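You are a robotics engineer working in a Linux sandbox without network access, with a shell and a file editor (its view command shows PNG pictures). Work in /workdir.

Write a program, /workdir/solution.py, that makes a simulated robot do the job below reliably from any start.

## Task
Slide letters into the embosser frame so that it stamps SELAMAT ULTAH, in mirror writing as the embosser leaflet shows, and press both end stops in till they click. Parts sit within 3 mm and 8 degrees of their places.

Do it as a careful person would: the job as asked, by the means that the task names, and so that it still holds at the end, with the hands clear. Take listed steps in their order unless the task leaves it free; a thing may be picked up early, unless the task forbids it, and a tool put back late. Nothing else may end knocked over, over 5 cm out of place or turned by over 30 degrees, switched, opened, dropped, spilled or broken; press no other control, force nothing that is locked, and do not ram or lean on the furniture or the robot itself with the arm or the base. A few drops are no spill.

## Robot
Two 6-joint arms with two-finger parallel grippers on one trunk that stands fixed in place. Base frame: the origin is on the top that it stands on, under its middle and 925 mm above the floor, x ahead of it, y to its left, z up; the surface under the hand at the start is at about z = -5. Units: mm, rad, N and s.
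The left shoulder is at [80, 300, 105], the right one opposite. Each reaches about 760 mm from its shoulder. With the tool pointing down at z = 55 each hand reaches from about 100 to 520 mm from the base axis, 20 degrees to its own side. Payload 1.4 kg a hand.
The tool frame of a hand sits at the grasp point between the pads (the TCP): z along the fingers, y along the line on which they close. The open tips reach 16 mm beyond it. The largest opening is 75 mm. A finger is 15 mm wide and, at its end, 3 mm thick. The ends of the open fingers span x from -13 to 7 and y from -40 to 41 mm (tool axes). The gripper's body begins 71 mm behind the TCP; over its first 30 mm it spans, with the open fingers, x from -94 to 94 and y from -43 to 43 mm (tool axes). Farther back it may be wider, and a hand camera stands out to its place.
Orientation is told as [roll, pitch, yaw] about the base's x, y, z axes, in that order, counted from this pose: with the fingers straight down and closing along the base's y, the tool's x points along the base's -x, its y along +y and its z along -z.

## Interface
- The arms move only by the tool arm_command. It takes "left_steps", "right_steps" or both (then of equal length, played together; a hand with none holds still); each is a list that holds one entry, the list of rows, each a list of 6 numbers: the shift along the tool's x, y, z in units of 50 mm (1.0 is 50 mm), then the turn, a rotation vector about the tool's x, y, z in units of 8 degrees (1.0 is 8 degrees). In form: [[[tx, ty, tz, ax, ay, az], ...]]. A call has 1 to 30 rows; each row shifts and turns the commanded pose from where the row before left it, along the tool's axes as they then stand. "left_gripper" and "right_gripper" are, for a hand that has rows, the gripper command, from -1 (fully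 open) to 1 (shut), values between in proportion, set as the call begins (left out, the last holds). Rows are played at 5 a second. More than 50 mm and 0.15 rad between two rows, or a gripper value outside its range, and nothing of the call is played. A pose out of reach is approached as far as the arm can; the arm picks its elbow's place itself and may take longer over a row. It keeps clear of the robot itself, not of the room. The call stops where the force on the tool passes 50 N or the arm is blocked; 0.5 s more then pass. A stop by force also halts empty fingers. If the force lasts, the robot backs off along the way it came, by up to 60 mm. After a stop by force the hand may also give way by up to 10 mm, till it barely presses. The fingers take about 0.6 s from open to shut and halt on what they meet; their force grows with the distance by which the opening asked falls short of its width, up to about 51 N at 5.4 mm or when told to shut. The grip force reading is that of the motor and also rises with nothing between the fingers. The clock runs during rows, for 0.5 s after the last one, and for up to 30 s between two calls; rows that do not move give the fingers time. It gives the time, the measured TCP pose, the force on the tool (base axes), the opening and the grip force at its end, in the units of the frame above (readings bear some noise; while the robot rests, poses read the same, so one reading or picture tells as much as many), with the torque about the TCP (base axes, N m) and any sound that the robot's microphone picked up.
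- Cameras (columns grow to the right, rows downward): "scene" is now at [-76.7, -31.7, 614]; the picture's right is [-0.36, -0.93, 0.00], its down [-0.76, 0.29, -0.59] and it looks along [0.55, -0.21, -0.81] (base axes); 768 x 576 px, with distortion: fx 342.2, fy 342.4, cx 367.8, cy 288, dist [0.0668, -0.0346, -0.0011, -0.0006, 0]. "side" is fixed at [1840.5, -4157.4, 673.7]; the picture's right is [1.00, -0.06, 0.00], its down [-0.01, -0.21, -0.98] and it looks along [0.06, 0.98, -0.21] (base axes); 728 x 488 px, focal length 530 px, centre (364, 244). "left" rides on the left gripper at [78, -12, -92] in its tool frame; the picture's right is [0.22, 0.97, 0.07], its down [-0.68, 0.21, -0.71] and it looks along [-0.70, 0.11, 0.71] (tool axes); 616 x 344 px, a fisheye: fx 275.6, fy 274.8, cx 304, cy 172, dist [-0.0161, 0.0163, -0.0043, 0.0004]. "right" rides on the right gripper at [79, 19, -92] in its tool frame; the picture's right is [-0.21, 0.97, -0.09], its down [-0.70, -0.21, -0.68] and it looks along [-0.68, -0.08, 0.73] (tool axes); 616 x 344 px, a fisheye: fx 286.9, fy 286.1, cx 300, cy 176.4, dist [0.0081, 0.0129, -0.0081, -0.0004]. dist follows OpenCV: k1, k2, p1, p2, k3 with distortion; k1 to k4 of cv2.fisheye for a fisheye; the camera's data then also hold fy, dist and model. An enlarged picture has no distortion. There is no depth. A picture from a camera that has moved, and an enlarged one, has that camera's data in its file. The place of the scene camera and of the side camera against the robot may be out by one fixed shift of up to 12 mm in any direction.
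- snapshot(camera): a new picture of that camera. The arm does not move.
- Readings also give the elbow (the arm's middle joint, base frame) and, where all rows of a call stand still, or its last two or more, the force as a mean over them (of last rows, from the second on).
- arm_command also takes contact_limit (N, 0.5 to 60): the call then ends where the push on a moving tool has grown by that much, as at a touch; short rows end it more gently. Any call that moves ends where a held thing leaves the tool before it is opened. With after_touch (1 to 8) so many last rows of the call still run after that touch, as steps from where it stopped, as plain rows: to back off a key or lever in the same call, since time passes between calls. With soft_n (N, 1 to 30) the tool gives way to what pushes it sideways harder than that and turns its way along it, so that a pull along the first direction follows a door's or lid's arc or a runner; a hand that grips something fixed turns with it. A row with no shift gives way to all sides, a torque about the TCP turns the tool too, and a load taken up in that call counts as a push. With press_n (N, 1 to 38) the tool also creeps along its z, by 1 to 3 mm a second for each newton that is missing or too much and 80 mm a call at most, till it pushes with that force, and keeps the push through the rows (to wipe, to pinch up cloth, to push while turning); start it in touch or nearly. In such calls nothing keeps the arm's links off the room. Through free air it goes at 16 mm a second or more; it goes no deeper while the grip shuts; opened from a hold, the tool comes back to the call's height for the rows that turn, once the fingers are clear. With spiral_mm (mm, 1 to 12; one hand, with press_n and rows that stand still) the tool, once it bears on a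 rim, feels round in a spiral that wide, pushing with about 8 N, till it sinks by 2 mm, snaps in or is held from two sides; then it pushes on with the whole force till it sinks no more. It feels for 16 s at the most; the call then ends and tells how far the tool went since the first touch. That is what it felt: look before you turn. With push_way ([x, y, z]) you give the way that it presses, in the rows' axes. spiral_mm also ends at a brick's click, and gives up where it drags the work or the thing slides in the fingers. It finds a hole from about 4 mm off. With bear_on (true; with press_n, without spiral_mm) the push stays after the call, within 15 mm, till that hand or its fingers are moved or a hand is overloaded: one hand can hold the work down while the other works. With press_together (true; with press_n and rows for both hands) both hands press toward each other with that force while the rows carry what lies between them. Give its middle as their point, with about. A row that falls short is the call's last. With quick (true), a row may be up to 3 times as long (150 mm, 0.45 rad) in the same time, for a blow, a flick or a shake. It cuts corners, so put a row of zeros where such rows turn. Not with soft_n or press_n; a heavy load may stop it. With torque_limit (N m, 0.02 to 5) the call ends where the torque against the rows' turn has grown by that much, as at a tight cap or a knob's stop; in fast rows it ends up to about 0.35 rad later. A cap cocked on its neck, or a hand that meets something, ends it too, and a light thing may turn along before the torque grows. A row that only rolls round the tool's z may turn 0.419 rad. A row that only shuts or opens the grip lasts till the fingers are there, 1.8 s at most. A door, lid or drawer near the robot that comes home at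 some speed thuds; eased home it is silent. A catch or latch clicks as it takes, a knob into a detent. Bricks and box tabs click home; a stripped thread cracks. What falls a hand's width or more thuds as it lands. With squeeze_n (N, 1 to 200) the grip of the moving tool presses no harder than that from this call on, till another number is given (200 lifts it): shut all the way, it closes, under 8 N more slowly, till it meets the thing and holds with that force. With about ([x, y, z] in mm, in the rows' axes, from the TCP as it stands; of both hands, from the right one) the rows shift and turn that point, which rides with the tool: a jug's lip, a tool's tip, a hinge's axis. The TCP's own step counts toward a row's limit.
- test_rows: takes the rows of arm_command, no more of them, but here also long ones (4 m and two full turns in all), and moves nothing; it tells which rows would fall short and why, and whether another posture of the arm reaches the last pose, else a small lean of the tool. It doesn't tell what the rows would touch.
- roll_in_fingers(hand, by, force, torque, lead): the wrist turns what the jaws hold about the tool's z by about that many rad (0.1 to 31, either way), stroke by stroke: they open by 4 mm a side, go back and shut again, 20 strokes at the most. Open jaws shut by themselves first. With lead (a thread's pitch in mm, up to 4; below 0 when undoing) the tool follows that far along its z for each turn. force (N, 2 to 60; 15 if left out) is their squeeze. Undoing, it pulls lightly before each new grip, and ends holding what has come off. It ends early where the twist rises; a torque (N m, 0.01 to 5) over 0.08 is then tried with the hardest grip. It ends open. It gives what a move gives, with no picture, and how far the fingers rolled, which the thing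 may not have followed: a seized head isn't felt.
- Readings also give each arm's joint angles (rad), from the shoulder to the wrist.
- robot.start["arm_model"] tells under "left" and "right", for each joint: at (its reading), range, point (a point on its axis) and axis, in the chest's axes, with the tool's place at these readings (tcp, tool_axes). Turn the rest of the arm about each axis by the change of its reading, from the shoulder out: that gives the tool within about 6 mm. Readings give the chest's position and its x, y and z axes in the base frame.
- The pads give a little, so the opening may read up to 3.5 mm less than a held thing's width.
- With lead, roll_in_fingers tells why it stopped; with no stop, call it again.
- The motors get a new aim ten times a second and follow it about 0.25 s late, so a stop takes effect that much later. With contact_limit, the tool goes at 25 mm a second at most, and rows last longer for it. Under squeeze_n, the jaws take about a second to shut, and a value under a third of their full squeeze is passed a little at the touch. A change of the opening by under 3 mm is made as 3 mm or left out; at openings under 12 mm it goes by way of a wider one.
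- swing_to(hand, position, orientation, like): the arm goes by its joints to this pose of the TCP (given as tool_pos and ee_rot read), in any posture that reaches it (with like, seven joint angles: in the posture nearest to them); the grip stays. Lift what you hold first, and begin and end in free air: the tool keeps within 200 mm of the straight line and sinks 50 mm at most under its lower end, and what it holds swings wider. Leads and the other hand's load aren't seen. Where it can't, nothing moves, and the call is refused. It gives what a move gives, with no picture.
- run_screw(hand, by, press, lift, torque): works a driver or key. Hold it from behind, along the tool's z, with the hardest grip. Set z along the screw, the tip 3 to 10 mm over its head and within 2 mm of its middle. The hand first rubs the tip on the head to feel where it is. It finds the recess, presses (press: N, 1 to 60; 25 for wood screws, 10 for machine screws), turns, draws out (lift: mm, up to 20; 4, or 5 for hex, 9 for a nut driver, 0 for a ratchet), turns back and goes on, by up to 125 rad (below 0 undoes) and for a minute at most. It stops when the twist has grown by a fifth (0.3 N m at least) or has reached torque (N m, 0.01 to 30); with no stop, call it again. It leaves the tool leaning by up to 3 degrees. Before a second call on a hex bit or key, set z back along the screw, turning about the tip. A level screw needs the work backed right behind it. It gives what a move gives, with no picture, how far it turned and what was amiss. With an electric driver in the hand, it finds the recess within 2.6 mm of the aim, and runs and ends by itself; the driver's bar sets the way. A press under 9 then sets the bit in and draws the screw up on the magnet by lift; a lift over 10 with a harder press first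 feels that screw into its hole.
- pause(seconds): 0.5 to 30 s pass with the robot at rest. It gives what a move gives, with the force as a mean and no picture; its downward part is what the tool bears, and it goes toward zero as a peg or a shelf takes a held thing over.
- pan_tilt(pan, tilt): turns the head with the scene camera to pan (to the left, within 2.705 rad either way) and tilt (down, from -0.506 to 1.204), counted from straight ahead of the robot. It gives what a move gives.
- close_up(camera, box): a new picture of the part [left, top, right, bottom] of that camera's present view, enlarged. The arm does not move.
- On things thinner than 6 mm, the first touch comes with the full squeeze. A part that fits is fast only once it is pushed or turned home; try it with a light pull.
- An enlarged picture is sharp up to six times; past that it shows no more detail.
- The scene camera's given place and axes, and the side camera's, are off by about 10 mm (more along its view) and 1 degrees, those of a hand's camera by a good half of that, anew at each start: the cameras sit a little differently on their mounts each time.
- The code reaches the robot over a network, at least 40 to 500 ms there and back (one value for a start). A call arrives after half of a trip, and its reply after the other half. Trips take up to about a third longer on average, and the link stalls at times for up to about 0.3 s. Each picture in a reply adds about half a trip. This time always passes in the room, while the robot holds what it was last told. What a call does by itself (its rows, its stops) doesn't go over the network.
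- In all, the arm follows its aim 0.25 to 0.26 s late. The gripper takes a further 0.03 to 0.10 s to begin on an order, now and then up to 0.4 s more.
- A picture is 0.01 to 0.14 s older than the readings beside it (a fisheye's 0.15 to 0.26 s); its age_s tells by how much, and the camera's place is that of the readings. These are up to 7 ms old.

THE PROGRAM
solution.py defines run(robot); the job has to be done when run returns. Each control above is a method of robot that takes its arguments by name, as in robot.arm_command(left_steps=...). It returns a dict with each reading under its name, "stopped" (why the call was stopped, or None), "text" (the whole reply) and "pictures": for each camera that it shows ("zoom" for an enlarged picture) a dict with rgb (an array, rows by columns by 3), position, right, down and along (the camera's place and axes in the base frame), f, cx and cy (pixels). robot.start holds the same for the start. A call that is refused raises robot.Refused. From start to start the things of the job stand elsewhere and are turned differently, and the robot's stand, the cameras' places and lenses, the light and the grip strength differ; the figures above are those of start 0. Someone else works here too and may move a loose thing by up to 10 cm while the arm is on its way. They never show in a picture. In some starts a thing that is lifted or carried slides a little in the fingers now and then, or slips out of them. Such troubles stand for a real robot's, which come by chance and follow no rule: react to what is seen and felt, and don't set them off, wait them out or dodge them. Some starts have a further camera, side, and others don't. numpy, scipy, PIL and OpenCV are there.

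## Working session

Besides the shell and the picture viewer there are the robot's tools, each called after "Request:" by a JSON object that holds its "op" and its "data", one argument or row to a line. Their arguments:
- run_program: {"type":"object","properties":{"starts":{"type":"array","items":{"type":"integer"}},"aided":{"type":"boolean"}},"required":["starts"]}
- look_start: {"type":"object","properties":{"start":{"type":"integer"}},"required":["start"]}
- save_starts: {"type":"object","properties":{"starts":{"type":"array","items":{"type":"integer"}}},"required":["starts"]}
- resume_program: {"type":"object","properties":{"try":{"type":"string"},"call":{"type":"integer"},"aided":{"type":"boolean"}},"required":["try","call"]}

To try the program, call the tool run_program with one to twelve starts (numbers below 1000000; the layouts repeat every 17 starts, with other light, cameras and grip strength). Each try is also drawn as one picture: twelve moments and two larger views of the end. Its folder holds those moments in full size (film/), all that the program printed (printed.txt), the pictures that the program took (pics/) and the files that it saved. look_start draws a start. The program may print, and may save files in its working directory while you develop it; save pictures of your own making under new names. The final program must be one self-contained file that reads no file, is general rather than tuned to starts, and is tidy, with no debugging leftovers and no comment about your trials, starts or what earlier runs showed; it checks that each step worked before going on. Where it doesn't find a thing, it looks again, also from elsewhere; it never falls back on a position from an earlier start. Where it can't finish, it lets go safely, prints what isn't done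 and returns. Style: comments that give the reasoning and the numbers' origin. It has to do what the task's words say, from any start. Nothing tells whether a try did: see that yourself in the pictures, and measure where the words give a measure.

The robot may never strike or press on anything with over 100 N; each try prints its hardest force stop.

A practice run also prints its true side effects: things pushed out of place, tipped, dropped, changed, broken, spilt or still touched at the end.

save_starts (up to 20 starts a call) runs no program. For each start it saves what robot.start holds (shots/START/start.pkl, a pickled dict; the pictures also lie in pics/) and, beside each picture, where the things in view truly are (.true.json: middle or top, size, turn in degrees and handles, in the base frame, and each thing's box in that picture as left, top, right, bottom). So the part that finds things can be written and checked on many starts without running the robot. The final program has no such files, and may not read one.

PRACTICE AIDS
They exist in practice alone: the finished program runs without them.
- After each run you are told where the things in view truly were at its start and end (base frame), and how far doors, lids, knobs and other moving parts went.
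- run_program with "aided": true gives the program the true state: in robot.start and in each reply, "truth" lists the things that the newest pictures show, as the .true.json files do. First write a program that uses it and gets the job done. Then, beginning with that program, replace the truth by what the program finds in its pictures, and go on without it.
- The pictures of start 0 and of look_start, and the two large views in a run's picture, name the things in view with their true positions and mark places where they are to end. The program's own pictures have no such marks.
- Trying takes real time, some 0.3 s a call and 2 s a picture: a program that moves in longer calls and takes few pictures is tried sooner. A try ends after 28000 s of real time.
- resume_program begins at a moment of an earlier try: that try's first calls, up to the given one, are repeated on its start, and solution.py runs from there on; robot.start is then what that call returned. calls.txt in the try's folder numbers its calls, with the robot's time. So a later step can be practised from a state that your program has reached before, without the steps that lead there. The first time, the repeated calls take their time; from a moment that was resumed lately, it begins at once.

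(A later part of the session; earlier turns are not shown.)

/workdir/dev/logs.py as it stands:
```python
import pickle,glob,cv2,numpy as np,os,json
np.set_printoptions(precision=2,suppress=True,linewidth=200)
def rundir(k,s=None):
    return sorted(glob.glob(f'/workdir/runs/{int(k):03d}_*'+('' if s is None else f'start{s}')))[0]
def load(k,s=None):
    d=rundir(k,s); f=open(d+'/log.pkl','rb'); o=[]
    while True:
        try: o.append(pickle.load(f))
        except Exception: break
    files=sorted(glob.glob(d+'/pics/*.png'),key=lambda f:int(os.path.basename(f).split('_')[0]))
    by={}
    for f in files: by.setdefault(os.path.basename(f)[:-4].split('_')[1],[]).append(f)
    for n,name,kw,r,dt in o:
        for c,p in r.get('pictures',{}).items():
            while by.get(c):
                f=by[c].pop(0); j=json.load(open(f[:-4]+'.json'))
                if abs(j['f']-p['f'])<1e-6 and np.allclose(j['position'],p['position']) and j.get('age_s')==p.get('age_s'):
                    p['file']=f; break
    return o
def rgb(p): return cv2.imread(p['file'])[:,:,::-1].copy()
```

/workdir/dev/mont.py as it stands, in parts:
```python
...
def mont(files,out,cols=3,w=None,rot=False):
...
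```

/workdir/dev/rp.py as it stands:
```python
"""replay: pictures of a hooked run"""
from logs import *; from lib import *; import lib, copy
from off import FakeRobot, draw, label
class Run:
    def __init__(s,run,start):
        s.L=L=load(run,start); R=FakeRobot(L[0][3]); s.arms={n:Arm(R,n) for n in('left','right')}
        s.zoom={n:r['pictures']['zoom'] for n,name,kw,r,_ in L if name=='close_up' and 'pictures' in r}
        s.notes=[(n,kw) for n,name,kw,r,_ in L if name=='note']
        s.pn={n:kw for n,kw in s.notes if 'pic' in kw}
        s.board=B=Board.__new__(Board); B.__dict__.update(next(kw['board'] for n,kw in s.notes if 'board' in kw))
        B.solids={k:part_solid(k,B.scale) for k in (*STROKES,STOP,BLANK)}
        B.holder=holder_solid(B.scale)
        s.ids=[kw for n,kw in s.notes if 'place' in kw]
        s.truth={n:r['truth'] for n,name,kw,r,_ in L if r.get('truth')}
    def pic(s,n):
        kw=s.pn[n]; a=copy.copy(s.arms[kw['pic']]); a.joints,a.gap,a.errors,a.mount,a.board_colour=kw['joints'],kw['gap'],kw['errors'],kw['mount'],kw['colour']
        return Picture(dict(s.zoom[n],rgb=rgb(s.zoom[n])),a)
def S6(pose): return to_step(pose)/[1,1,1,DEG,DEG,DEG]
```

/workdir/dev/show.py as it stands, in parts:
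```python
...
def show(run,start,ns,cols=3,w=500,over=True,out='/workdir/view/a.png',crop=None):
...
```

Request:
{"op": "run_program", "data": {
  "starts": [2,3,0,8,9,11,12,14,15,16],
  "aided": true
}}

```text
start 2: the program ran to its end; ended at 1125 s after 654 calls; force stops 0; side effects: none; picture: runs/016_start2/film.png
truly, at the start (base frame, mm): letter s tile middle [417.0, -207.0, 17.0], turned -72.0 degrees; letter e tile middle [484.0, 210.0, 17.0], turned -23.0 degrees; letter l tile middle [232.0, -290.0, 17.0], turned 42.0 degrees; letter a tile middle [353.0, -338.0, 17.0], turned 73.0 degrees; letter m tile middle [453.0, 98.0, 17.0], turned 90.0 degrees; letter a tile middle [576.0, 133.0, 6.0], turned -79.0 degrees; letter t tile middle [479.0, -268.0, 17.0], turned 22.0 degrees; letter u tile middle [521.0, 181.0, 17.0], turned -173.0 degrees; letter a tile middle [489.0, -23.0, 17.0], turned 159.0 degrees; letter l tile middle [269.0, 64.0, 17.0], turned 88.0 degrees; letter t tile middle [187.0, -120.0, 6.0], turned 134.0 degrees; letter h tile middle [432.0, -82.0, 17.0], turned -92.0 degrees; end stop middle [482.0, -137.0, 16.0], turned 104.0 degrees; end stop middle [269.0, -56.0, 16.0], turned 2.0 degrees; letter f tile middle [361.0, -218.0, 17.0], turned -94.0 degrees; letter k tile middle [386.0, 180.0, 17.0], turned -94.0 degrees
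truly, at the end (base frame, mm): letter s tile middle [371.0, -88.0, 29.0], turned 86.0 degrees; letter e tile middle [372.0, -69.0, 29.0], turned -94.0 degrees; letter l tile middle [330.0, -47.0, 29.0], turned -94.0 degrees; letter a tile middle [374.0, -31.0, 29.0], turned -94.0 degrees; letter m tile middle [376.0, -12.0, 29.0], turned -94.0 degrees; letter a tile middle [332.0, -10.0, 29.0], turned -94.0 degrees; letter t tile middle [379.0, 26.0, 29.0], turned -94.0 degrees; letter u tile middle [329.0, -66.0, 29.0], turned -94.0 degrees; letter a tile middle [377.0, 7.0, 29.0], turned -94.0 degrees; letter l tile middle [373.0, -50.0, 29.0], turned -94.0 degrees; letter t tile middle [331.0, -29.0, 29.0], turned -94.0 degrees; letter h tile middle [334.0, 9.0, 29.0], turned -94.0 degrees; end stop middle [335.0, 31.0, 27.0], turned 86.0 degrees; end stop middle [380.0, 47.0, 27.0], turned -95.0 degrees; letter f tile middle [361.0, -218.0, 17.0], turned -94.0 degrees; letter k tile middle [386.0, 180.0, 17.0], turned -90.0 degrees
All letters are set and both end stops have clicked.

start 3: the program ran to its end; ended at 960 s after 950 calls; force stops 0; side effects: em frame was pushed out of place; picture: runs/016_start3/film.png
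truly, at the start (base frame, mm): letter s tile middle [504.0, -256.0, 14.0], turned -51.0 degrees; letter e tile middle [206.0, -92.0, 14.0], turned 37.0 degrees; letter l tile middle [504.0, -69.0, 14.0], turned -36.0 degrees; letter a tile middle [418.0, -206.0, 14.0], turned -61.0 degrees; letter m tile middle [524.0, -166.0, 14.0], turned -124.0 degrees; letter a tile middle [418.0, -8.0, 14.0], turned -4.0 degrees; letter t tile middle [508.0, 13.0, 14.0], turned 66.0 degrees; letter u tile middle [441.0, -386.0, 14.0], turned -119.0 degrees; letter a tile middle [212.0, -211.0, 14.0], turned -25.0 degrees; letter l tile middle [167.0, 48.0, 0.0], turned -136.0 degrees; letter t tile middle [240.0, -316.0, 14.0], turned -60.0 degrees; letter h tile middle [477.0, 69.0, 14.0], turned -80.0 degrees; end stop middle [397.0, 53.0, 12.0], turned -33.0 degrees; end stop middle [318.0, 205.0, 12.0], turned 114.0 degrees; letter f tile middle [356.0, -326.0, 14.0], turned -89.0 degrees; rice vinegar bottle middle [360.0, 432.0, 111.0], turned 76.0 degrees
truly, at the end (base frame, mm): letter s tile middle [307.0, 26.0, 27.0], turned 101.0 degrees; letter e tile middle [303.0, 45.0, 27.0], turned -79.0 degrees; letter l tile middle [299.0, 65.0, 27.0], turned -79.0 degrees; letter a tile middle [295.0, 86.0, 27.0], turned -79.0 degrees; letter m tile middle [292.0, 106.0, 27.0], turned -79.0 degrees; letter a tile middle [287.0, 127.0, 27.0], turned -77.0 degrees; letter t tile middle [508.0, 13.0, 14.0], turned 66.0 degrees; letter u tile middle [441.0, -386.0, 14.0], turned -119.0 degrees; letter a tile middle [178.0, 71.0, 6.0], turned 49.0 degrees; letter l tile middle [249.0, 81.0, 30.0], turned 26.0 degrees; letter t tile middle [240.0, -316.0, 14.0], turned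 -60.0 degrees; letter h tile middle [477.0, 63.0, 14.0], turned -63.0 degrees; end stop middle [259.0, -23.0, 12.0], turned 3.0 degrees; end stop middle [319.0, 207.0, 12.0], turned 115.0 degrees; embosser frame middle [270.0, 94.0, 13.0], turned -79.0 degrees; letter f tile middle [356.0, -326.0, 14.0], turned -89.0 degrees
Trying again: the left fingers don't open.
Trying again: the frame isn't seen in its place.
Trying again: the frame isn't seen in its place.
Trying again: the frame isn't seen in its place.
Looking again: the board and the frame don't fit the right camera's pictures.
Looking again: the board and the frame don't fit the right camera's pictures.
Looking again: the board and the frame don't fit the right camera's pictures.
Trying again: the embosser frame isn't to be found.
Trying again: the right arm stopped: out of reach.
CRASH RuntimeError('dev cap')

start 0: the program ran to its end; ended at 965 s after 576 calls; force stops 0; side effects: none; picture: runs/016_start0/film.png
truly, at the start (base frame, mm): letter s tile middle [365.0, 113.0, 21.0], turned 98.0 degrees; letter e tile middle [179.0, -221.0, 21.0], turned -156.0 degrees; letter l tile middle [494.0, -303.0, 21.0], turned 20.0 degrees; letter a tile middle [323.0, 10.0, 21.0], turned -114.0 degrees; letter m tile middle [471.0, -45.0, 21.0], turned -31.0 degrees; letter a tile middle [205.0, -123.0, 21.0], turned 63.0 degrees; letter t tile middle [223.0, -277.0, 21.0], turned 178.0 degrees; letter u tile middle [273.0, 197.0, 21.0], turned -159.0 degrees; letter a tile middle [408.0, -390.0, 21.0], turned -45.0 degrees; letter l tile middle [483.0, -101.0, 21.0], turned -147.0 degrees; letter t tile middle [438.0, -140.0, 21.0], turned 156.0 degrees; letter h tile middle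 [437.0, -89.0, 21.0], turned 112.0 degrees; end stop middle [464.0, 71.0, 19.0], turned 126.0 degrees; end stop middle [382.0, 5.0, 19.0], turned 100.0 degrees; letter f tile middle [326.0, -348.0, 21.0], turned -89.0 degrees; embosser board middle [334.0, -122.0, 7.0], turned -89.0 degrees
truly, at the end (base frame, mm): letter s tile middle [326.0, -201.0, 35.0], turned 91.0 degrees; letter e tile middle [326.0, -179.0, 35.0], turned -89.0 degrees; letter l tile middle [277.0, -158.0, 35.0], turned -89.0 degrees; letter a tile middle [326.0, -136.0, 35.0], turned -89.0 degrees; letter m tile middle [325.0, -115.0, 35.0], turned -89.0 degrees; letter a tile middle [326.0, -93.0, 35.0], turned -89.0 degrees; letter t tile middle [277.0, -137.0, 35.0], turned -89.0 degrees; letter u tile middle [277.0, -180.0, 35.0], turned -89.0 degrees; letter a tile middle [277.0, -115.0, 35.0], turned -89.0 degrees; letter l tile middle [326.0, -158.0, 35.0], turned -89.0 degrees; letter t tile middle [326.0, -72.0, 35.0], turned -89.0 degrees; letter h tile middle [276.0, -94.0, 35.0], turned -89.0 degrees; end stop middle [325.0, -47.0, 33.0], turned 91.0 degrees; end stop middle [276.0, -69.0, 33.0], turned 90.0 degrees; letter f tile middle [326.0, -348.0, 21.0], turned -89.0 degrees; embosser frame middle [301.0, -121.0, 20.0], turned -89.0 degrees
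All letters are set and both end stops have clicked.

start 8: the program ran to its end; ended at 679 s after 490 calls; force stops 0; side effects: none; picture: runs/016_start8/film.png
truly, at the start (base frame, mm): letter s tile middle [401.0, 36.0, 17.0], turned -92.0 degrees; letter e tile middle [446.0, 31.0, 17.0], turned 112.0 degrees; letter l tile middle [406.0, -143.0, 17.0], turned 50.0 degrees; letter a tile middle [487.0, -93.0, 17.0], turned -144.0 degrees; letter m tile middle [400.0, -76.0, 17.0], turned 112.0 degrees; letter a tile middle [201.0, 85.0, 17.0], turned -179.0 degrees; letter t tile middle [442.0, -281.0, 17.0], turned -113.0 degrees; letter u tile middle [489.0, -265.0, 17.0], turned -165.0 degrees; letter a tile middle [482.0, 101.0, 17.0], turned -19.0 degrees; letter l tile middle [287.0, -415.0, 17.0], turned 159.0 degrees; letter t tile middle [465.0, 183.0, 17.0], turned -24.0 degrees; letter h tile middle [234.0, -4.0, 17.0], turned 29.0 degrees; end stop middle [304.0, 197.0, 16.0], turned 68.0 degrees; end stop middle [187.0, -251.0, 16.0], turned -78.0 degrees; letter f tile middle [332.0, -302.0, 17.0], turned -91.0 degrees; letter k tile middle [342.0, 139.0, 17.0], turned -91.0 degrees
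truly, at the end (base frame, mm): letter s tile middle [338.0, -158.0, 29.0], turned -91.0 degrees; letter e tile middle [338.0, -137.0, 29.0], turned -91.0 degrees; letter l tile middle [291.0, -115.0, 29.0], turned -91.0 degrees; letter a tile middle [339.0, -95.0, 29.0], turned -91.0 degrees; letter m tile middle [340.0, -74.0, 29.0], turned -91.0 degrees; letter a tile middle [292.0, -73.0, 29.0], turned -91.0 degrees; letter t tile middle [340.0, -32.0, 29.0], turned -91.0 degrees; letter u tile middle [290.0, -136.0, 29.0], turned -91.0 degrees; letter a tile middle [340.0, -53.0, 29.0], turned -91.0 degrees; letter l tile middle [339.0, -116.0, 29.0], turned -91.0 degrees; letter t tile middle [291.0, -94.0, 29.0], turned -91.0 degrees; letter h tile middle [292.0, -52.0, 29.0], turned 89.0 degrees; end stop middle [292.0, -28.0, 27.0], turned -93.0 degrees; end stop middle [341.0, -8.0, 27.0], turned 89.0 degrees; letter f tile middle [332.0, -302.0, 17.0], turned -91.0 degrees; letter k tile middle [342.0, 139.0, 17.0], turned -91.0 degrees
All letters are set and both end stops have clicked.

start 9: the program ran to its end; ended at 1333 s after 950 calls; force stops 0; side effects: none; picture: runs/016_start9/film.png
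truly, at the start (base frame, mm): letter s tile middle [446.0, -31.0, 15.0], turned 140.0 degrees; letter e tile middle [479.0, -206.0, 15.0], turned 176.0 degrees; letter l tile middle [413.0, -79.0, 15.0], turned -94.0 degrees; letter a tile middle [202.0, -358.0, 15.0], turned 176.0 degrees; letter m tile middle [423.0, -434.0, 15.0], turned 158.0 degrees; letter a tile middle [478.0, 84.0, 15.0], turned -63.0 degrees; letter t tile middle [267.0, -440.0, 15.0], turned 124.0 degrees; letter u tile middle [484.0, 22.0, 15.0], turned 176.0 degrees; letter a tile middle [456.0, -107.0, 15.0], turned 25.0 degrees; letter l tile middle [230.0, -26.0, 15.0], turned -51.0 degrees; letter t tile middle [205.0, -197.0, 15.0], turned -17.0 degrees; letter h tile middle [503.0, -124.0, 15.0], turned -146.0 degrees; end stop middle [405.0, -227.0, 13.0], turned -4.0 degrees; end stop middle [381.0, -282.0, 13.0], turned 125.0 degrees; letter f tile middle [327.0, -361.0, 15.0], turned -96.0 degrees; embosser board middle [358.0, -163.0, 4.0], turned -96.0 degrees
truly, at the end (base frame, mm): letter s tile middle [343.0, -233.0, 26.0], turned -96.0 degrees; letter e tile middle [346.0, -214.0, 26.0], turned -96.0 degrees; letter l tile middle [304.0, -191.0, 26.0], turned -96.0 degrees; letter a tile middle [354.0, -138.0, 26.0], turned -96.0 degrees; letter m tile middle [352.0, -157.0, 26.0], turned -96.0 degrees; letter a tile middle [350.0, -176.0, 26.0], turned -96.0 degrees; letter t tile middle [355.0, -119.0, 26.0], turned -96.0 degrees; letter u tile middle [302.0, -210.0, 26.0], turned -96.0 degrees; letter a tile middle [456.0, -107.0, 15.0], turned 25.0 degrees; letter l tile middle [348.0, -195.0, 26.0], turned -96.0 degrees; letter t tile middle [314.0, -116.0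, 29.0], turned -62.0 degrees; letter h tile middle [503.0, -124.0, 15.0], turned -146.0 degrees; end stop middle [405.0, -227.0, 13.0], turned -4.0 degrees; end stop middle [358.0, -98.0, 24.0], turned -96.0 degrees; embosser board middle [358.0, -163.0, 4.0], turned -96.0 degrees; embosser frame middle [329.0, -161.0, 14.0], turned -96.0 degrees
Trying again: the right arm stopped: stopped in row 11 (right hand): the held thing left the tool; the commanded pose is now the measured one.
Trying again: no T is to be found within reach.
Trying again: no T is to be found within reach.
Trying again: no T is to be found within reach.
CRASH RuntimeError('dev cap')

start 11: the program ran to its end; ended at 941 s after 579 calls; force stops 0; side effects: none; picture: runs/016_start11/film.png
truly, at the start (base frame, mm): letter s tile middle [305.0, -192.0, 10.0], turned -122.0 degrees; letter e tile middle [453.0, -134.0, 10.0], turned 147.0 degrees; letter l tile middle [252.0, -152.0, 10.0], turned 35.0 degrees; letter a tile middle [263.0, -195.0, 10.0], turned -32.0 degrees; letter m tile middle [418.0, 179.0, 10.0], turned -139.0 degrees; letter a tile middle [270.0, -252.0, 10.0], turned 165.0 degrees; letter t tile middle [498.0, -112.0, 10.0], turned -1.0 degrees; letter u tile middle [352.0, -322.0, 10.0], turned -29.0 degrees; letter a tile middle [425.0, -268.0, 10.0], turned 24.0 degrees; letter l tile middle [267.0, 146.0, 10.0], turned 7.0 degrees; letter t tile middle [405.0, 59.0, 10.0], turned 42.0 degrees; letter h tile middle [475.0, -21.0, 10.0], turned -168.0 degrees; end stop middle [466.0, -266.0, 8.0], turned 27.0 degrees; end stop middle [468.0, 59.0, 8.0], turned 87.0 degrees; letter f tile middle [344.0, -250.0, 10.0], turned -88.0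 degrees; letter k tile middle [332.0, 129.0, 10.0], turned -88.0 degrees
truly, at the end (base frame, mm): letter s tile middle [342.0, -126.0, 20.0], turned -88.0 degrees; letter e tile middle [341.0, -108.0, 20.0], turned -88.0 degrees; letter l tile middle [300.0, -91.0, 20.0], turned -88.0 degrees; letter a tile middle [340.0, -36.0, 20.0], turned -88.0 degrees; letter m tile middle [340.0, -54.0, 20.0], turned -88.0 degrees; letter a tile middle [341.0, -72.0, 20.0], turned -88.0 degrees; letter t tile middle [299.0, -73.0, 20.0], turned -88.0 degrees; letter u tile middle [301.0, -109.0, 20.0], turned -88.0 degrees; letter a tile middle [299.0, -55.0, 20.0], turned -88.0 degrees; letter l tile middle [341.0, -90.0, 20.0], turned -88.0 degrees; letter t tile middle [339.0, -17.0, 20.0], turned -88.0 degrees; letter h tile middle [298.0, -37.0, 20.0], turned -88.0 degrees; end stop middle [338.0, 3.0, 19.0], turned 92.0 degrees; end stop middle [297.0, -16.0, 19.0], turned 93.0 degrees; letter f tile middle [345.0, -250.0, 10.0], turned -88.0 degrees; paperback middle [194.0, 474.0, 76.0], turned 8.0 degrees
Trying again: the end stop doesn't click.
All letters are set and both end stops have clicked.

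start 12: the program ran to its end; ended at 918 s after 514 calls; force stops 0; side effects: none; picture: runs/016_start12/film.png
truly, at the start (base frame, mm): letter s tile middle [432.0, 65.0, 10.0], turned 54.0 degrees; letter e tile middle [360.0, 36.0, 10.0], turned -70.0 degrees; letter l tile middle [341.0, -436.0, 10.0], turned -42.0 degrees; letter a tile middle [211.0, -164.0, 10.0], turned 69.0 degrees; letter m tile middle [324.0, -288.0, 10.0], turned 159.0 degrees; letter a tile middle [195.0, -127.0, 10.0], turned 150.0 degrees; letter t tile middle [338.0, -18.0, 10.0], turned -179.0 degrees; letter u tile middle [401.0, 22.0, 10.0], turned -161.0 degrees; letter a tile middle [435.0, -311.0, 10.0], turned 72.0 degrees; letter l tile middle [431.0, 114.0, 10.0], turned 40.0 degrees; letter t tile middle [256.0, 168.0, 10.0], turned -67.0 degrees; letter h tile middle [181.0, -305.0, 10.0], turned 144.0 degrees; end stop middle [421.0, -154.0, 9.0], turned 69.0 degrees; end stop middle [436.0, -54.0, 9.0], turned -110.0 degrees; letter f tile middle [290.0, -305.0, 10.0], turned -92.0 degrees; embosser leaflet middle [573.0, -171.0, 108.0], turned -91.0 degrees
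truly, at the end (base frame, mm): letter s tile middle [296.0, -189.0, 20.0], turned -92.0 degrees; letter e tile middle [297.0, -172.0, 20.0], turned -92.0 degrees; letter l tile middle [259.0, -154.0, 20.0], turned -92.0 degrees; letter a tile middle [260.0, -119.0, 20.0], turned -92.0 degrees; letter m tile middle [299.0, -121.0, 20.0], turned -92.0 degrees; letter a tile middle [300.0, -104.0, 20.0], turned -92.0 degrees; letter t tile middle [259.0, -136.0, 20.0], turned -92.0 degrees; letter u tile middle [258.0, -171.0, 20.0], turned -92.0 degrees; letter a tile middle [298.0, -138.0, 20.0], turned -92.0 degrees; letter l tile middle [298.0, -155.0, 20.0], turned -92.0 degrees; letter t tile middle [300.0, -87.0, 20.0], turned -92.0 degrees; letter h tile middle [261.0, -102.0, 20.0], turned 88.0 degrees; end stop middle [261.0, -83.0, 19.0], turned 88.0 degrees; end stop middle [301.0, -67.0, 19.0], turned -92.0 degrees; letter f tile middle [290.0, -305.0, 10.0], turned -92.0 degrees; embosser frame middle [279.0, -125.0, 9.0], turned -92.0 degrees
Trying again: the end stop doesn't click.
All letters are set and both end stops have clicked.

start 14: the program ran to its end; ended at 919 s after 569 calls; force stops 0; side effects: none; picture: runs/016_start14/film.png
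truly, at the start (base frame, mm): letter s tile middle [451.0, 0.0, 20.0], turned 133.0 degrees; letter e tile middle [325.0, -282.0, 20.0], turned -58.0 degrees; letter l tile middle [504.0, -192.0, 20.0], turned 61.0 degrees; letter a tile middle [254.0, 293.0, 20.0], turned -93.0 degrees; letter m tile middle [403.0, 350.0, 20.0], turned -148.0 degrees; letter a tile middle [547.0, 190.0, 20.0], turned -90.0 degrees; letter t tile middle [396.0, -310.0, 20.0], turned 100.0 degrees; letter u tile middle [266.0, -246.0, 20.0], turned 53.0 degrees; letter a tile middle [287.0, 19.0, 20.0], turned 166.0 degrees; letter l tile middle [456.0, 140.0, 20.0], turned -55.0 degrees; letter t tile middle [355.0, -156.0, 20.0], turned -85.0 degrees; letter h tile middle [536.0, 59.0, 20.0], turned 153.0 degrees; end stop middle [524.0, 139.0, 18.0], turned -139.0 degrees; end stop middle [498.0, -63.0, 18.0], turned -88.0 degrees; letter k tile middle [387.0, 235.0, 20.0], turned -90.0 degrees; letter f tile middle [386.0, -193.0, 20.0], turned -90.0 degrees
truly, at the end (base frame, mm): letter s tile middle [390.0, -55.0, 33.0], turned 90.0 degrees; letter e tile middle [390.0, -35.0, 33.0], turned -90.0 degrees; letter l tile middle [343.0, -14.0, 33.0], turned -90.0 degrees; letter a tile middle [390.0, 6.0, 33.0], turned -90.0 degrees; letter m tile middle [390.0, 26.0, 33.0], turned -90.0 degrees; letter a tile middle [344.0, 27.0, 33.0], turned -90.0 degrees; letter t tile middle [390.0, 67.0, 33.0], turned -90.0 degrees; letter u tile middle [343.0, -34.0, 33.0], turned -90.0 degrees; letter a tile middle [390.0, 47.0, 33.0], turned -90.0 degrees; letter l tile middle [390.0, -14.0, 33.0], turned -90.0 degrees; letter t tile middle [343.0, 6.0, 33.0], turned -90.0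 degrees; letter h tile middle [344.0, 47.0, 33.0], turned 90.0 degrees; end stop middle [391.0, 90.0, 31.0], turned 89.0 degrees; end stop middle [344.0, 70.0, 31.0], turned -90.0 degrees; letter k tile middle [387.0, 235.0, 20.0], turned -90.0 degrees; letter f tile middle [386.0, -193.0, 20.0], turned -90.0 degrees
All letters are set and both end stops have clicked.

start 15: the program ran to its end; ended at 673 s after 513 calls; force stops 0; side effects: none; picture: runs/016_start15/film.png
truly, at the start (base frame, mm): letter s tile middle [407.0, -8.0, 15.0], turned -4.0 degrees; letter e tile middle [403.0, -93.0, 15.0], turned -140.0 degrees; letter l tile middle [259.0, -315.0, 15.0], turned -162.0 degrees; letter a tile middle [213.0, -129.0, 15.0], turned 149.0 degrees; letter m tile middle [478.0, -138.0, 15.0], turned 166.0 degrees; letter a tile middle [384.0, -318.0, 15.0], turned 101.0 degrees; letter t tile middle [425.0, -304.0, 15.0], turned -79.0 degrees; letter u tile middle [346.0, -340.0, 15.0], turned 138.0 degrees; letter a tile middle [269.0, -252.0, 15.0], turned -79.0 degrees; letter l tile middle [255.0, -75.0, 15.0], turned -121.0 degrees; letter t tile middle [280.0, 19.0, 15.0], turned 60.0 degrees; letter h tile middle [450.0, 21.0, 15.0], turned -89.0 degrees; end stop middle [498.0, -5.0, 13.0], turned -12.0 degrees; end stop middle [396.0, 116.0, 13.0], turned 65.0 degrees; letter f tile middle [311.0, -317.0, 15.0], turned -97.0 degrees; embosser board middle [343.0, -126.0, 3.0], turned -97.0 degrees
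truly, at the end (base frame, mm): letter s tile middle [328.0, -192.0, 26.0], turned 83.0 degrees; letter e tile middle [330.0, -174.0, 26.0], turned -97.0 degrees; letter l tile middle [332.0, -155.0, 26.0], turned -97.0 degrees; letter a tile middle [295.0, -114.0, 26.0], turned -97.0 degrees; letter m tile middle [337.0, -119.0, 26.0], turned -97.0 degrees; letter a tile middle [339.0, -100.0, 26.0], turned -97.0 degrees; letter t tile middle [341.0, -82.0, 26.0], turned -97.0 degrees; letter u tile middle [288.0, -169.0, 26.0], turned -97.0 degrees; letter a tile middle [335.0, -137.0, 26.0], turned -97.0 degrees; letter l tile middle [291.0, -151.0, 26.0], turned -97.0 degrees; letter t tile middle [293.0, -132.0, 26.0], turned -97.0 degrees; letter h tile middle [297.0, -95.0, 26.0], turned -97.0 degrees; end stop middle [300.0, -75.0, 25.0], turned 83.0 degrees; end stop middle [344.0, -61.0, 25.0], turned 83.0 degrees; letter f tile middle [311.0, -317.0, 15.0], turned -97.0 degrees; embosser frame middle [315.0, -122.0, 14.0], turned -97.0 degrees
Trying again: the frame isn't seen in its place.
All letters are set and both end stops have clicked.

start 16: the program ran to its end; ended at 738 s after 558 calls; force stops 0; side effects: em frame was pushed out of place; picture: runs/016_start16/film.png
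truly, at the start (base frame, mm): letter s tile middle [246.0, 26.0, 18.0], turned 6.0 degrees; letter e tile middle [319.0, 222.0, 18.0], turned -136.0 degrees; letter l tile middle [489.0, -182.0, 18.0], turned 168.0 degrees; letter a tile middle [275.0, -155.0, 18.0], turned -1.0 degrees; letter m tile middle [339.0, -206.0, 18.0], turned -9.0 degrees; letter a tile middle [436.0, -16.0, 18.0], turned -157.0 degrees; letter t tile middle [498.0, -12.0, 18.0], turned -152.0 degrees; letter u tile middle [480.0, 103.0, 18.0], turned -128.0 degrees; letter a tile middle [509.0, -127.0, 18.0], turned 53.0 degrees; letter l tile middle [434.0, -63.0, 18.0], turned 111.0 degrees; letter t tile middle [227.0, 70.0, 18.0], turned 79.0 degrees; letter h tile middle [455.0, -167.0, 18.0], turned -157.0 degrees; end stop middle [271.0, 223.0, 17.0], turned 95.0 degrees; end stop middle [434.0, -356.0, 17.0], turned 47.0 degrees; letter f tile middle [382.0, -278.0, 18.0], turned -85.0 degrees; letter k tile middle [345.0, 123.0, 18.0], turned -85.0 degrees
truly, at the end (base frame, mm): letter s tile middle [319.0, -96.0, 30.0], turned 36.0 degrees; letter e tile middle [335.0, -85.0, 31.0], turned -144.0 degrees; letter l tile middle [350.0, -74.0, 32.0], turned -144.0 degrees; letter a tile middle [306.0, 79.0, 18.0], turned 0.0 degrees; letter m tile middle [339.0, -206.0, 18.0], turned -9.0 degrees; letter a tile middle [436.0, -16.0, 42.0], turned -157.0 degrees; letter t tile middle [498.0, -12.0, 18.0], turned -152.0 degrees; letter u tile middle [480.0, 103.0, 18.0], turned -128.0 degrees; letter a tile middle [509.0, -127.0, 18.0], turned 53.0 degrees; letter l tile middle [434.0, -63.0, 18.0], turned 111.0 degrees; letter t tile middle [227.0, 70.0, 18.0], turned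 79.0 degrees; letter h tile middle [455.0, -167.0, 18.0], turned -157.0 degrees; end stop middle [271.0, 223.0, 17.0], turned 95.0 degrees; end stop middle [434.0, -356.0, 17.0], turned 47.0 degrees; letter f tile middle [382.0, -278.0, 18.0], turned -85.0 degrees; letter k tile middle [345.0, 123.0, 18.0], turned -85.0 degrees
Trying again: the frame isn't seen in its place.
Trying again: the frame isn't seen in its place.
Trying again: the frame isn't seen in its place.
Trying again: the frame isn't seen in its place.
Looking again: the board and the frame don't fit the right camera's pictures.
Looking again: the board and the frame don't fit the right camera's pictures.
Looking again: the board and the frame don't fit the right camera's pictures.
Trying again: the embosser frame isn't to be found.
Trying again: the frame isn't seen in its place.
Trying again: the fingers hold 23.5 mm, not the A's 18.2.
Looking again: the board and the frame don't fit the right camera's pictures.
Looking again: the board and the frame don't fit the right camera's pictures.
Looking again: the board and the frame don't fit the right camera's pictures.
Trying again: the embosser frame isn't to be found.
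Trying again: the frame isn't seen in its place.
Giving up: the A can't be set.
Not done: A of SELAMAT, M of SELAMAT, A of SELAMAT, T of SELAMAT, stop of SELAMAT, U of ULTAH, L of ULTAH, T of ULTAH, A of ULTAH, H of ULTAH, stop of ULTAH
```

```bash
cd /workdir/dev && cp -r src old/src_016; ./lg 16 3 | grep -n -m1 -B14 -A14 TROUBLE | cut -d- -f2- ; echo; ./lg 16 16 | grep -m1 -B30 -A3 TROUBLE
```

```text
[193] held slip [0. -0. -0.1] rel [-4.7 4.2 15.7 10. -6.5 0.7] F [-0.7, 0.0, 1.3] [0.6, 0.93]
[196] held slip [-0.6 -0.7 0.1] rel [0.8 0.5 -1.2 -0.4 0.5 0.] F [0.4, 1.0, -0.2] [0.7, 0.94]
[201] part A right 82.1 [1.5 0.3 -0.7 0.2 0.6 -0.6] [0.9, 0.77, 0.7]
[210] part A right 0.3 [0.6 0.7 -0.8 0.4 -0.5 0.1] [0.87, 0.78, 0.53]
[213] pick M right [517.3 -163.7 25.] tilt 12 cost 0.3 to frame
[222] held slip [2. 0.4 -0.3] rel [-0.5 2.5 31. 10.5 -7.3 0.9] F [1.5, 0.8, -0.1] [0.6, 0.93]
[224] held slip [2. 0.4 -0.2] rel [-3.8 4.4 13.9 10.1 -6.9 0.3] F [-0.3, 0.8, 1.4] [0.65, 0.9]
[227] held slip [1.4 -0. 0.3] rel [-1. 0.7 -1. -0.4 0.6 0.4] F [-1.0, 0.8, -1.3] [0.7, 0.94]
[232] part M right 63.2 [-0.2 1. -1.5 0.5 0.6 0.3] [0.94, 0.76, 0.67]
[243] part M right 0.4 [0.3 1. -1.4 0.7 0.6 0.2] [0.89, 0.84, 0.6]
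[247] pick A left [410.8 -8.8 28.6] tilt 12 cost 0.3 to frame
[254] held slip [1.4 2.9 3.] rel [-5.5 3.3 33.5 10.2 -3.8 -0.] F [-1.2, 1.3, 0.9] [0.63, 0.79]
[256] held slip [1.1 3.1 3.2] rel [-5.9 4.1 9.8 9.4 -6.2 0.9] F [2.5, -3.0, 0.2] [0.64, 0.72]
[259] held slip [1.5 3.4 1.6] rel [0.9 0.8 0.4 0.3 -0.9 0.1] F [1.3, -0.5, -1.2] [0.56, 0.82]
41:[269] TROUBLE the left fingers don't open
[275] pick A right [206.6 -211. 28.1] tilt 0 cost 1.7 to frame
[280] NO FRAME 0.06
[280] TROUBLE the frame isn't seen in its place
[280] held FAIL 18.4 [0.59, 0.06]
[292] pick A right [205. -210.4 26.] tilt 0 cost 0.0 to [304.4 44. 0.1]
[307] pick A right [303.9 45.4 29.6] tilt 4 cost 0.0 to frame
[312] NO FRAME 0.05
[312] TROUBLE the frame isn't seen in its place
[312] held FAIL 18.4 [0.61, 0.05]
[321] pick A right [303.1 47.5 30.9] tilt 20 cost 1.7 to frame
[329] NO FRAME 0.09
[329] TROUBLE the frame isn't seen in its place
[329] held FAIL 18.4 [0.65, 0.09]
[369] TROUBLE the board and the frame don't fit the right camera's pictures

[34] board [335.1 -81.4 4.9] -84.7 [0.96, 0.96, 0.794] leaflet 168.0 corr [0.5 0.5 0.7 0.2 0.2 0.]
[34] right [-0. -0.1 1.1 1.9 -0. -2.2] [3.1 0.9 0.3]
[34] left [-0.1 -0. 0.6 1. 0. -1.2] [-2.9 -0.9 -0.2]
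[34] search [] 0
[79] known AAAEFHKLLMSTTUsst
[83] pick S right [235.9 24.3 33.] tilt 5 cost 0.0 to frame
[88] held slip [0.4 1.4 0.2] rel [-3.1 2.3 27.9 8.8 -7.3 1.9] F [-2.3, -1.4, 0.2] [0.71, 0.94]
[90] held slip [0.5 1.4 0.3] rel [-4.3 3.3 10.3 9.8 -7.1 0.4] F [1.5, 1.8, 1.2] [0.7, 0.91]
[93] held slip [-0.9 0.2 1.] rel [-0.4 0.7 -0.8 0.8 1. 0.1] F [-0.2, 0.1, -0.8] [0.72, 0.96]
[98] part S right 136.2 [1.1 -0.1 -0.2 -0.1 0.3 -0.2] [0.94, 0.84, 0.84]
[109] part S right 0.2 [0.2 0.1 -0.5 0.5 0.6 0.3] [0.89, 0.93, 0.9]
[113] pick E left [308. 222.3 29.5] tilt 0 cost 0.1 to [295.8 75.3 4.9]
[126] pick E right [294.7 75.5 33.1] tilt 8 cost 0.1 to frame
[132] held slip [-0.3 -0.2 0.4] rel [-4.9 6.1 27.2 10.6 -6.9 1.1] F [-1.0, 0.3, 1.1] [0.62, 0.95]
[134] held slip [0.2 0.2 0.3] rel [-4.6 2.8 12.2 8.3 -7.1 1.] F [0.3, 0.0, 1.3] [0.61, 0.95]
[137] held slip [-1. -0.9 0.7] rel [0.6 0.5 0.5 1.2 0.7 0.] F [-1.9, -0.8, -1.8] [0.58, 0.96]
[142] part E right 116.5 [1.4 -0. -0.6 0.3 0.2 0.2] [0.95, 0.86, 0.81]
[154] part E right 0.2 [0.5 0.7 -0.8 0.3 -0.4 -0.2] [0.92, 0.86, 0.84]
[157] pick L right [479.8 -181.6 28.9] tilt 4 cost 0.3 to frame
[164] held slip [0.3 -0.8 -0.3] rel [-4.7 2.2 23.2 9.3 -8. 2.2] F [-1.2, -1.7, -0.5] [0.69, 0.94]
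[166] held slip [0.2 -0.8 -0.] rel [-4.6 4. 12.4 9.6 -6.6 0.2] F [1.1, 2.9, 1.1] [0.68, 0.93]
[169] held slip [0. -1. 0.3] rel [1. 0.1 -0.2 -0.3 0.5 -0.6] F [-1.3, -0.2, -1.2] [0.71, 0.95]
[174] part L right 97.5 [1.2 0.4 -0.7 0. 0.2 -0.7] [0.95, 0.88, 0.82]
[183] part L right 0.1 [-0.7 0.7 -0.8 0.2 0.1 -0.1] [0.89, 0.95, 0.93]
[186] pick A right [426.4 -15.9 30.8] tilt 8 cost 0.3 to frame
[192] held slip [0.4 1.1 -1.7] rel [-4.6 3.9 26.4 9.4 -8.9 1.5] F [0.8, 0.4, 0.7] [0.69, 0.95]
[194] held slip [0.7 1.7 0.5] rel [-4.5 3.3 12.6 11. -4.7 -0.4] F [1.5, 2.3, 0.8] [0.65, 0.92]
[197] held slip [2.9 3.3 -1.] rel [5.1 -0.6 2.5 -1.3 -1.5 -0.2] F [1.2, 0.9, -0.1] [0.7, 0.94]
[200] NO FRAME 0.36
[200] TROUBLE the frame isn't seen in its place
[200] held FAIL 17.1 [0.68, 0.36]
[240] pick A left [231.1 -96.9 33.5] tilt 8 cost 0.2 to frame
[246] NO FRAME 0.15
```

```bash
cd /workdir/dev && cat > calls.py <<'E'
"""calls.py run start from to: the moves"""
import sys; from logs import *
run,st,a,b=map(int,sys.argv[1:5])
for n,name,kw,r,dt in load(run,st):
    if a<=n<=b and name in('arm_command','swing_to') and 'time' in r:
        h=kw.get('hand') or ('left' if 'left_steps' in kw else 'right')
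        print(n,h[0],len(kw.get(h+'_steps',[[]])[0]),'g',kw.get(h+'_gripper') and round(kw.get(h+'_gripper'),2),r['time'],r[h+'_tool_pos'],r[h+'_ee_rot'],'F',r[h+'_ft_force'],r[h+'_finger_gap'],r[h+'_grasp_force'],r['stopped'] or '',*[l for l in r['text'].split('\n') if l.startswith('heard')])
E
python3 calls.py 16 3 255 272; python3 calls.py 16 16 192 203; python3 -c "
from show import *
show(16,3,[256,259,271],3,560,out='/workdir/view/a.png')
show(16,16,[194,197,200],3,560,out='/workdir/view/b.png')
mont(['/workdir/view/a.png','/workdir/view/b.png'],'/workdir/view/a.png',1)"
```

```text
255 l 3 g None 315.5 [357.4, -39.2, 49.7] [0.208, -0.361, -1.634] F [2.5, -3.0, 0.2] 18.2 56.0 
257 l 5 g None 317.6 [357.2, -50.0, 45.7] [0.229, -0.377, -1.648] F [-0.7, 0.9, 5.0] 18.2 55.4 
258 l 15 g None 321.3 [355.4, -47.7, 39.6] [0.035, -0.253, -1.604] F [1.3, -0.5, -1.2] 18.2 55.6 
260 l 1 g 0.22 327.4 [355.5, -47.7, 39.6] [0.035, -0.253, -1.604] F [0.6, 0.4, 0.2] 21.2 0.1 
261 l 2 g None 328.4 [354.6, -47.9, 40.0] [0.035, -0.251, -1.604] F [0.5, -0.4, -1.2] 21.2 0.0 
262 l 1 g 0.22 329.1 [354.6, -47.9, 40.0] [0.035, -0.251, -1.604] F [1.7, -0.3, -1.2] 21.2 0.1 
263 l 2 g None 330.1 [354.6, -47.7, 40.1] [0.035, -0.251, -1.604] F [-1.3, 2.4, -2.5] 21.2 0.1 
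264 l 1 g 0.22 330.9 [354.6, -47.7, 40.1] [0.035, -0.251, -1.604] F [-0.8, 0.9, -2.0] 21.2 0.0 
265 l 2 g None 331.9 [354.5, -47.8, 40.2] [0.035, -0.251, -1.604] F [-0.3, 1.3, -2.4] 21.2 0.1 
266 l 1 g 0.22 332.6 [354.5, -47.8, 40.2] [0.035, -0.251, -1.604] F [-1.2, 1.5, -2.4] 21.2 0.0 
267 l 2 g None 333.6 [354.5, -47.7, 40.2] [0.035, -0.251, -1.604] F [0.2, 2.2, -1.4] 21.2 0.1 
268 l 1 g 0.22 334.4 [354.5, -47.7, 40.2] [0.035, -0.251, -1.604] F [-1.3, 2.4, -2.2] 21.2 0.1 
269 l 2 g None 335.3 [354.5, -47.7, 40.2] [0.035, -0.251, -1.604] F [-1.5, 0.6, -2.2] 21.2 0.2 
270 l 4 g None 336.7 [353.4, -44.9, 61.8] [0.026, -0.235, -1.6] F [-1.7, 1.5, -3.3] 21.2 0.0 
272 l 18 g None 341.0 [211.0, 299.8, 126.4] [0.009, 0.012, 0.0] F [2.1, -1.5, -0.4] 21.2 0.1 
193 r 3 g None 244.3 [354.7, 1.8, 59.2] [-0.214, -0.094, 1.63] F [1.5, 2.3, 0.8] 17.1 51.9 
195 r 5 g None 246.4 [355.7, -4.8, 50.8] [-0.202, -0.054, 1.644] F [-0.5, -0.6, 3.8] 17.1 51.9 
196 r 14 g None 249.9 [356.6, -6.0, 47.0] [-0.019, -0.164, 1.623] F [1.2, 0.9, -0.1] 17.1 52.7 
198 r 2 g None 251.4 [354.8, -4.7, 48.4] [-0.018, -0.166, 1.627] F [-0.6, -0.8, -2.5] 17.1 51.8 
199 r 4 g None 252.8 [349.1, 0.5, 60.0] [-0.199, -0.063, 1.642] F [2.1, 0.6, 2.8] 17.1 52.0 
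201 r 4 g None 254.8 [350.0, 2.1, 79.3] [-0.195, -0.07, 1.642] F [-0.3, 0.4, -3.1] 17.1 52.0 
202 r 15 g None 258.4 [433.8, -5.5, 64.1] [0.021, -0.204, 0.365] F [0.7, -0.1, 1.7] 17.1 51.9 
```

View /workdir/view/a.png

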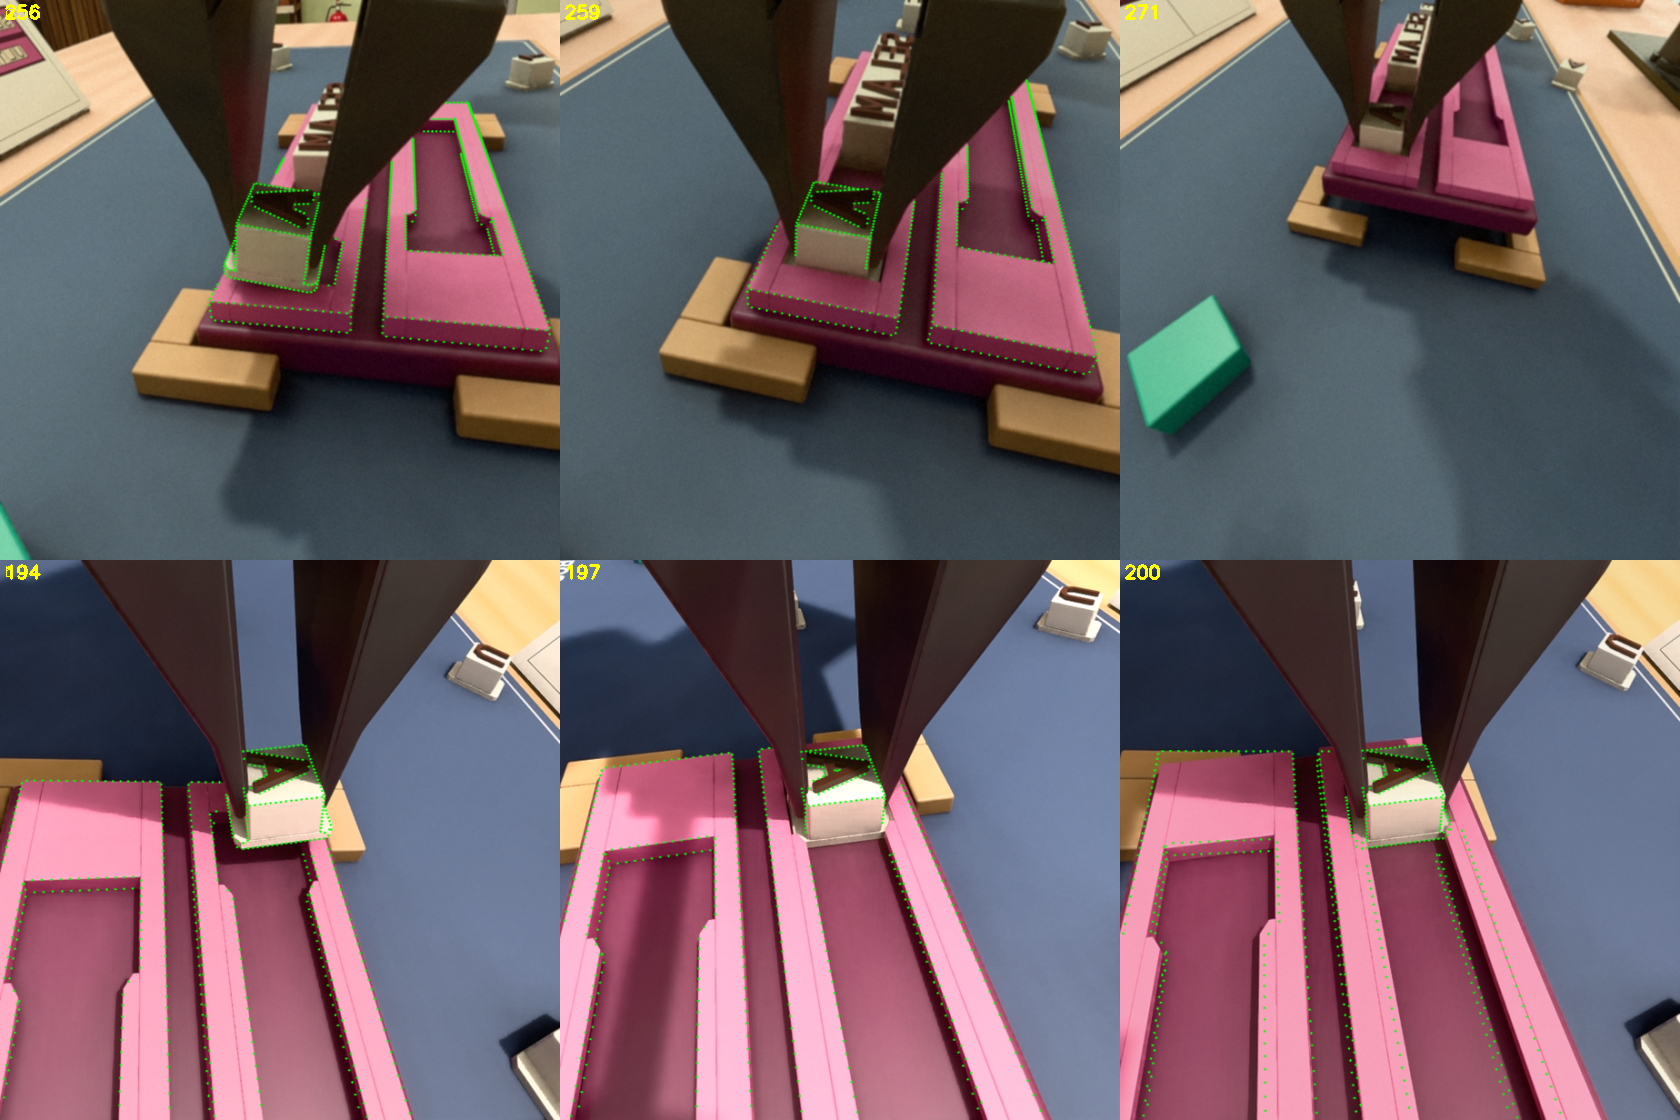

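```bash
cd /workdir/dev && ./lg 16 9 | grep -m1 -B6 -A8 TROUBLE; n=$(./lg 16 9 | grep -m1 TROUBLE | tr -d '[' | cut -d']' -f1); python3 calls.py 16 9 $((n-6)) $((n+4)); python3 - <<E
from rp import *
R=Run(16,9)
ns=[]
for n,t in R.truth.items():
    for o in t:
        if o['name']=='letter t tile' and n>$n and abs(o['centre'][0]-314)<5 and n in R.zoom and len(ns)<40: ns.append(n); last=o
print(ns,last)
from show import *
show(16,9,ns[:6],3,500)
E
for s in 2 3 0 8 9 11 12 14 15 16; do echo -n "$s: "; ./lg 16 $s | grep -c pick; done
```

```text
[367] held slip [-0.5 0. 0.4] rel [-2.8 2.8 11.2 8.8 -7.3 1.3] F [0.6, -0.2, 0.1] [0.69, 0.85]
[370] held slip [-1.7 -0.8 0.9] rel [-1. 0.6 -0.2 0.5 0. -0.3] F [-1.7, 0.0, -1.4] [0.7, 0.84]
[375] part L right 77.3 [1.1 0.6 -1.2 0.4 0.3 -0.4] [0.9, 0.92, 0.83]
[384] part L right 0.3 [0.2 0.7 -0.8 0.2 -0.4 -0.1] [0.93, 0.82, 0.82]
[387] pick T right [223.8 -197.3 29.4] tilt 0 cost 0.0 to [298.4 2.6 4.9]
[398] pick T right [296.5 1.6 31.2] tilt 4 cost 0.0 to frame
[402] TROUBLE the right arm stopped: stopped in row 11 (right hand): the held thing left the tool; the commanded pose is now the measured one
[404] search ['T'] 1
[434] known AFHKs
[434] search ['T'] 2
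[458] known AFHKs
[458] search ['T'] 3
[475] known AFHKst
[482] search ['T'] 4
[505] known AFHKs
397 r 19 g None 600.7 [284.0, -8.3, 56.8] [-0.011, -0.016, 0.707] F [-1.3, -2.0, -0.2] 29.2 0.0 
399 r 3 g None 602.7 [284.6, -8.8, 30.0] [-0.002, -0.012, 0.702] F [0.3, 0.8, 0.4] 29.2 0.0 
400 r 1 g 1.0 603.8 [284.2, -8.8, 29.4] [0.002, -0.012, 0.702] F [0.2, 1.3, 2.7] 17.2 57.7 
401 r 4 g None 605.4 [283.5, -8.6, 54.6] [0.002, -0.014, 0.703] F [-2.4, -2.4, -2.1] 17.2 57.7 
402 r 11 g None 608.3 [317.0, -115.0, 67.2] [-0.127, 0.103, 1.49] F [-1.0, 1.1, 0.8] 0.0 42.5 stopped in row 11 (right hand): the held thing left the tool; the commanded pose is now the measured one
403 r 0 g None 609.3 [316.5, -114.7, 67.3] [-0.127, 0.101, 1.492] F [-0.2, -0.2, -0.4] 0.0 42.1 
405 r 22 g None 614.9 [187.2, -447.4, 127.0] [0.003, 0.058, -0.845] F [1.3, -0.6, 0.2] 0.0 42.4 
[404, 406, 407, 408, 410, 411, 413, 414, 416, 417, 418, 419, 420, 422, 423, 424, 426, 427, 430, 431, 432, 434, 436, 437, 438, 440, 443, 445, 446, 448, 449, 450, 452, 453, 455, 456, 458, 460, 461, 462] {'name': 'letter t tile', 'centre': [314.0, -116.0, 29.0], 'size': [19.0, 25.0, 18.0], 'yaw': -62.0, 'tilt': 16, 'foot_top_z': [16.0, 42.0]}
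2: 26
3: 14
0: 20
8: 16
9: 14
11: 20
12: 17
14: 19
15: 15
16: 12
```

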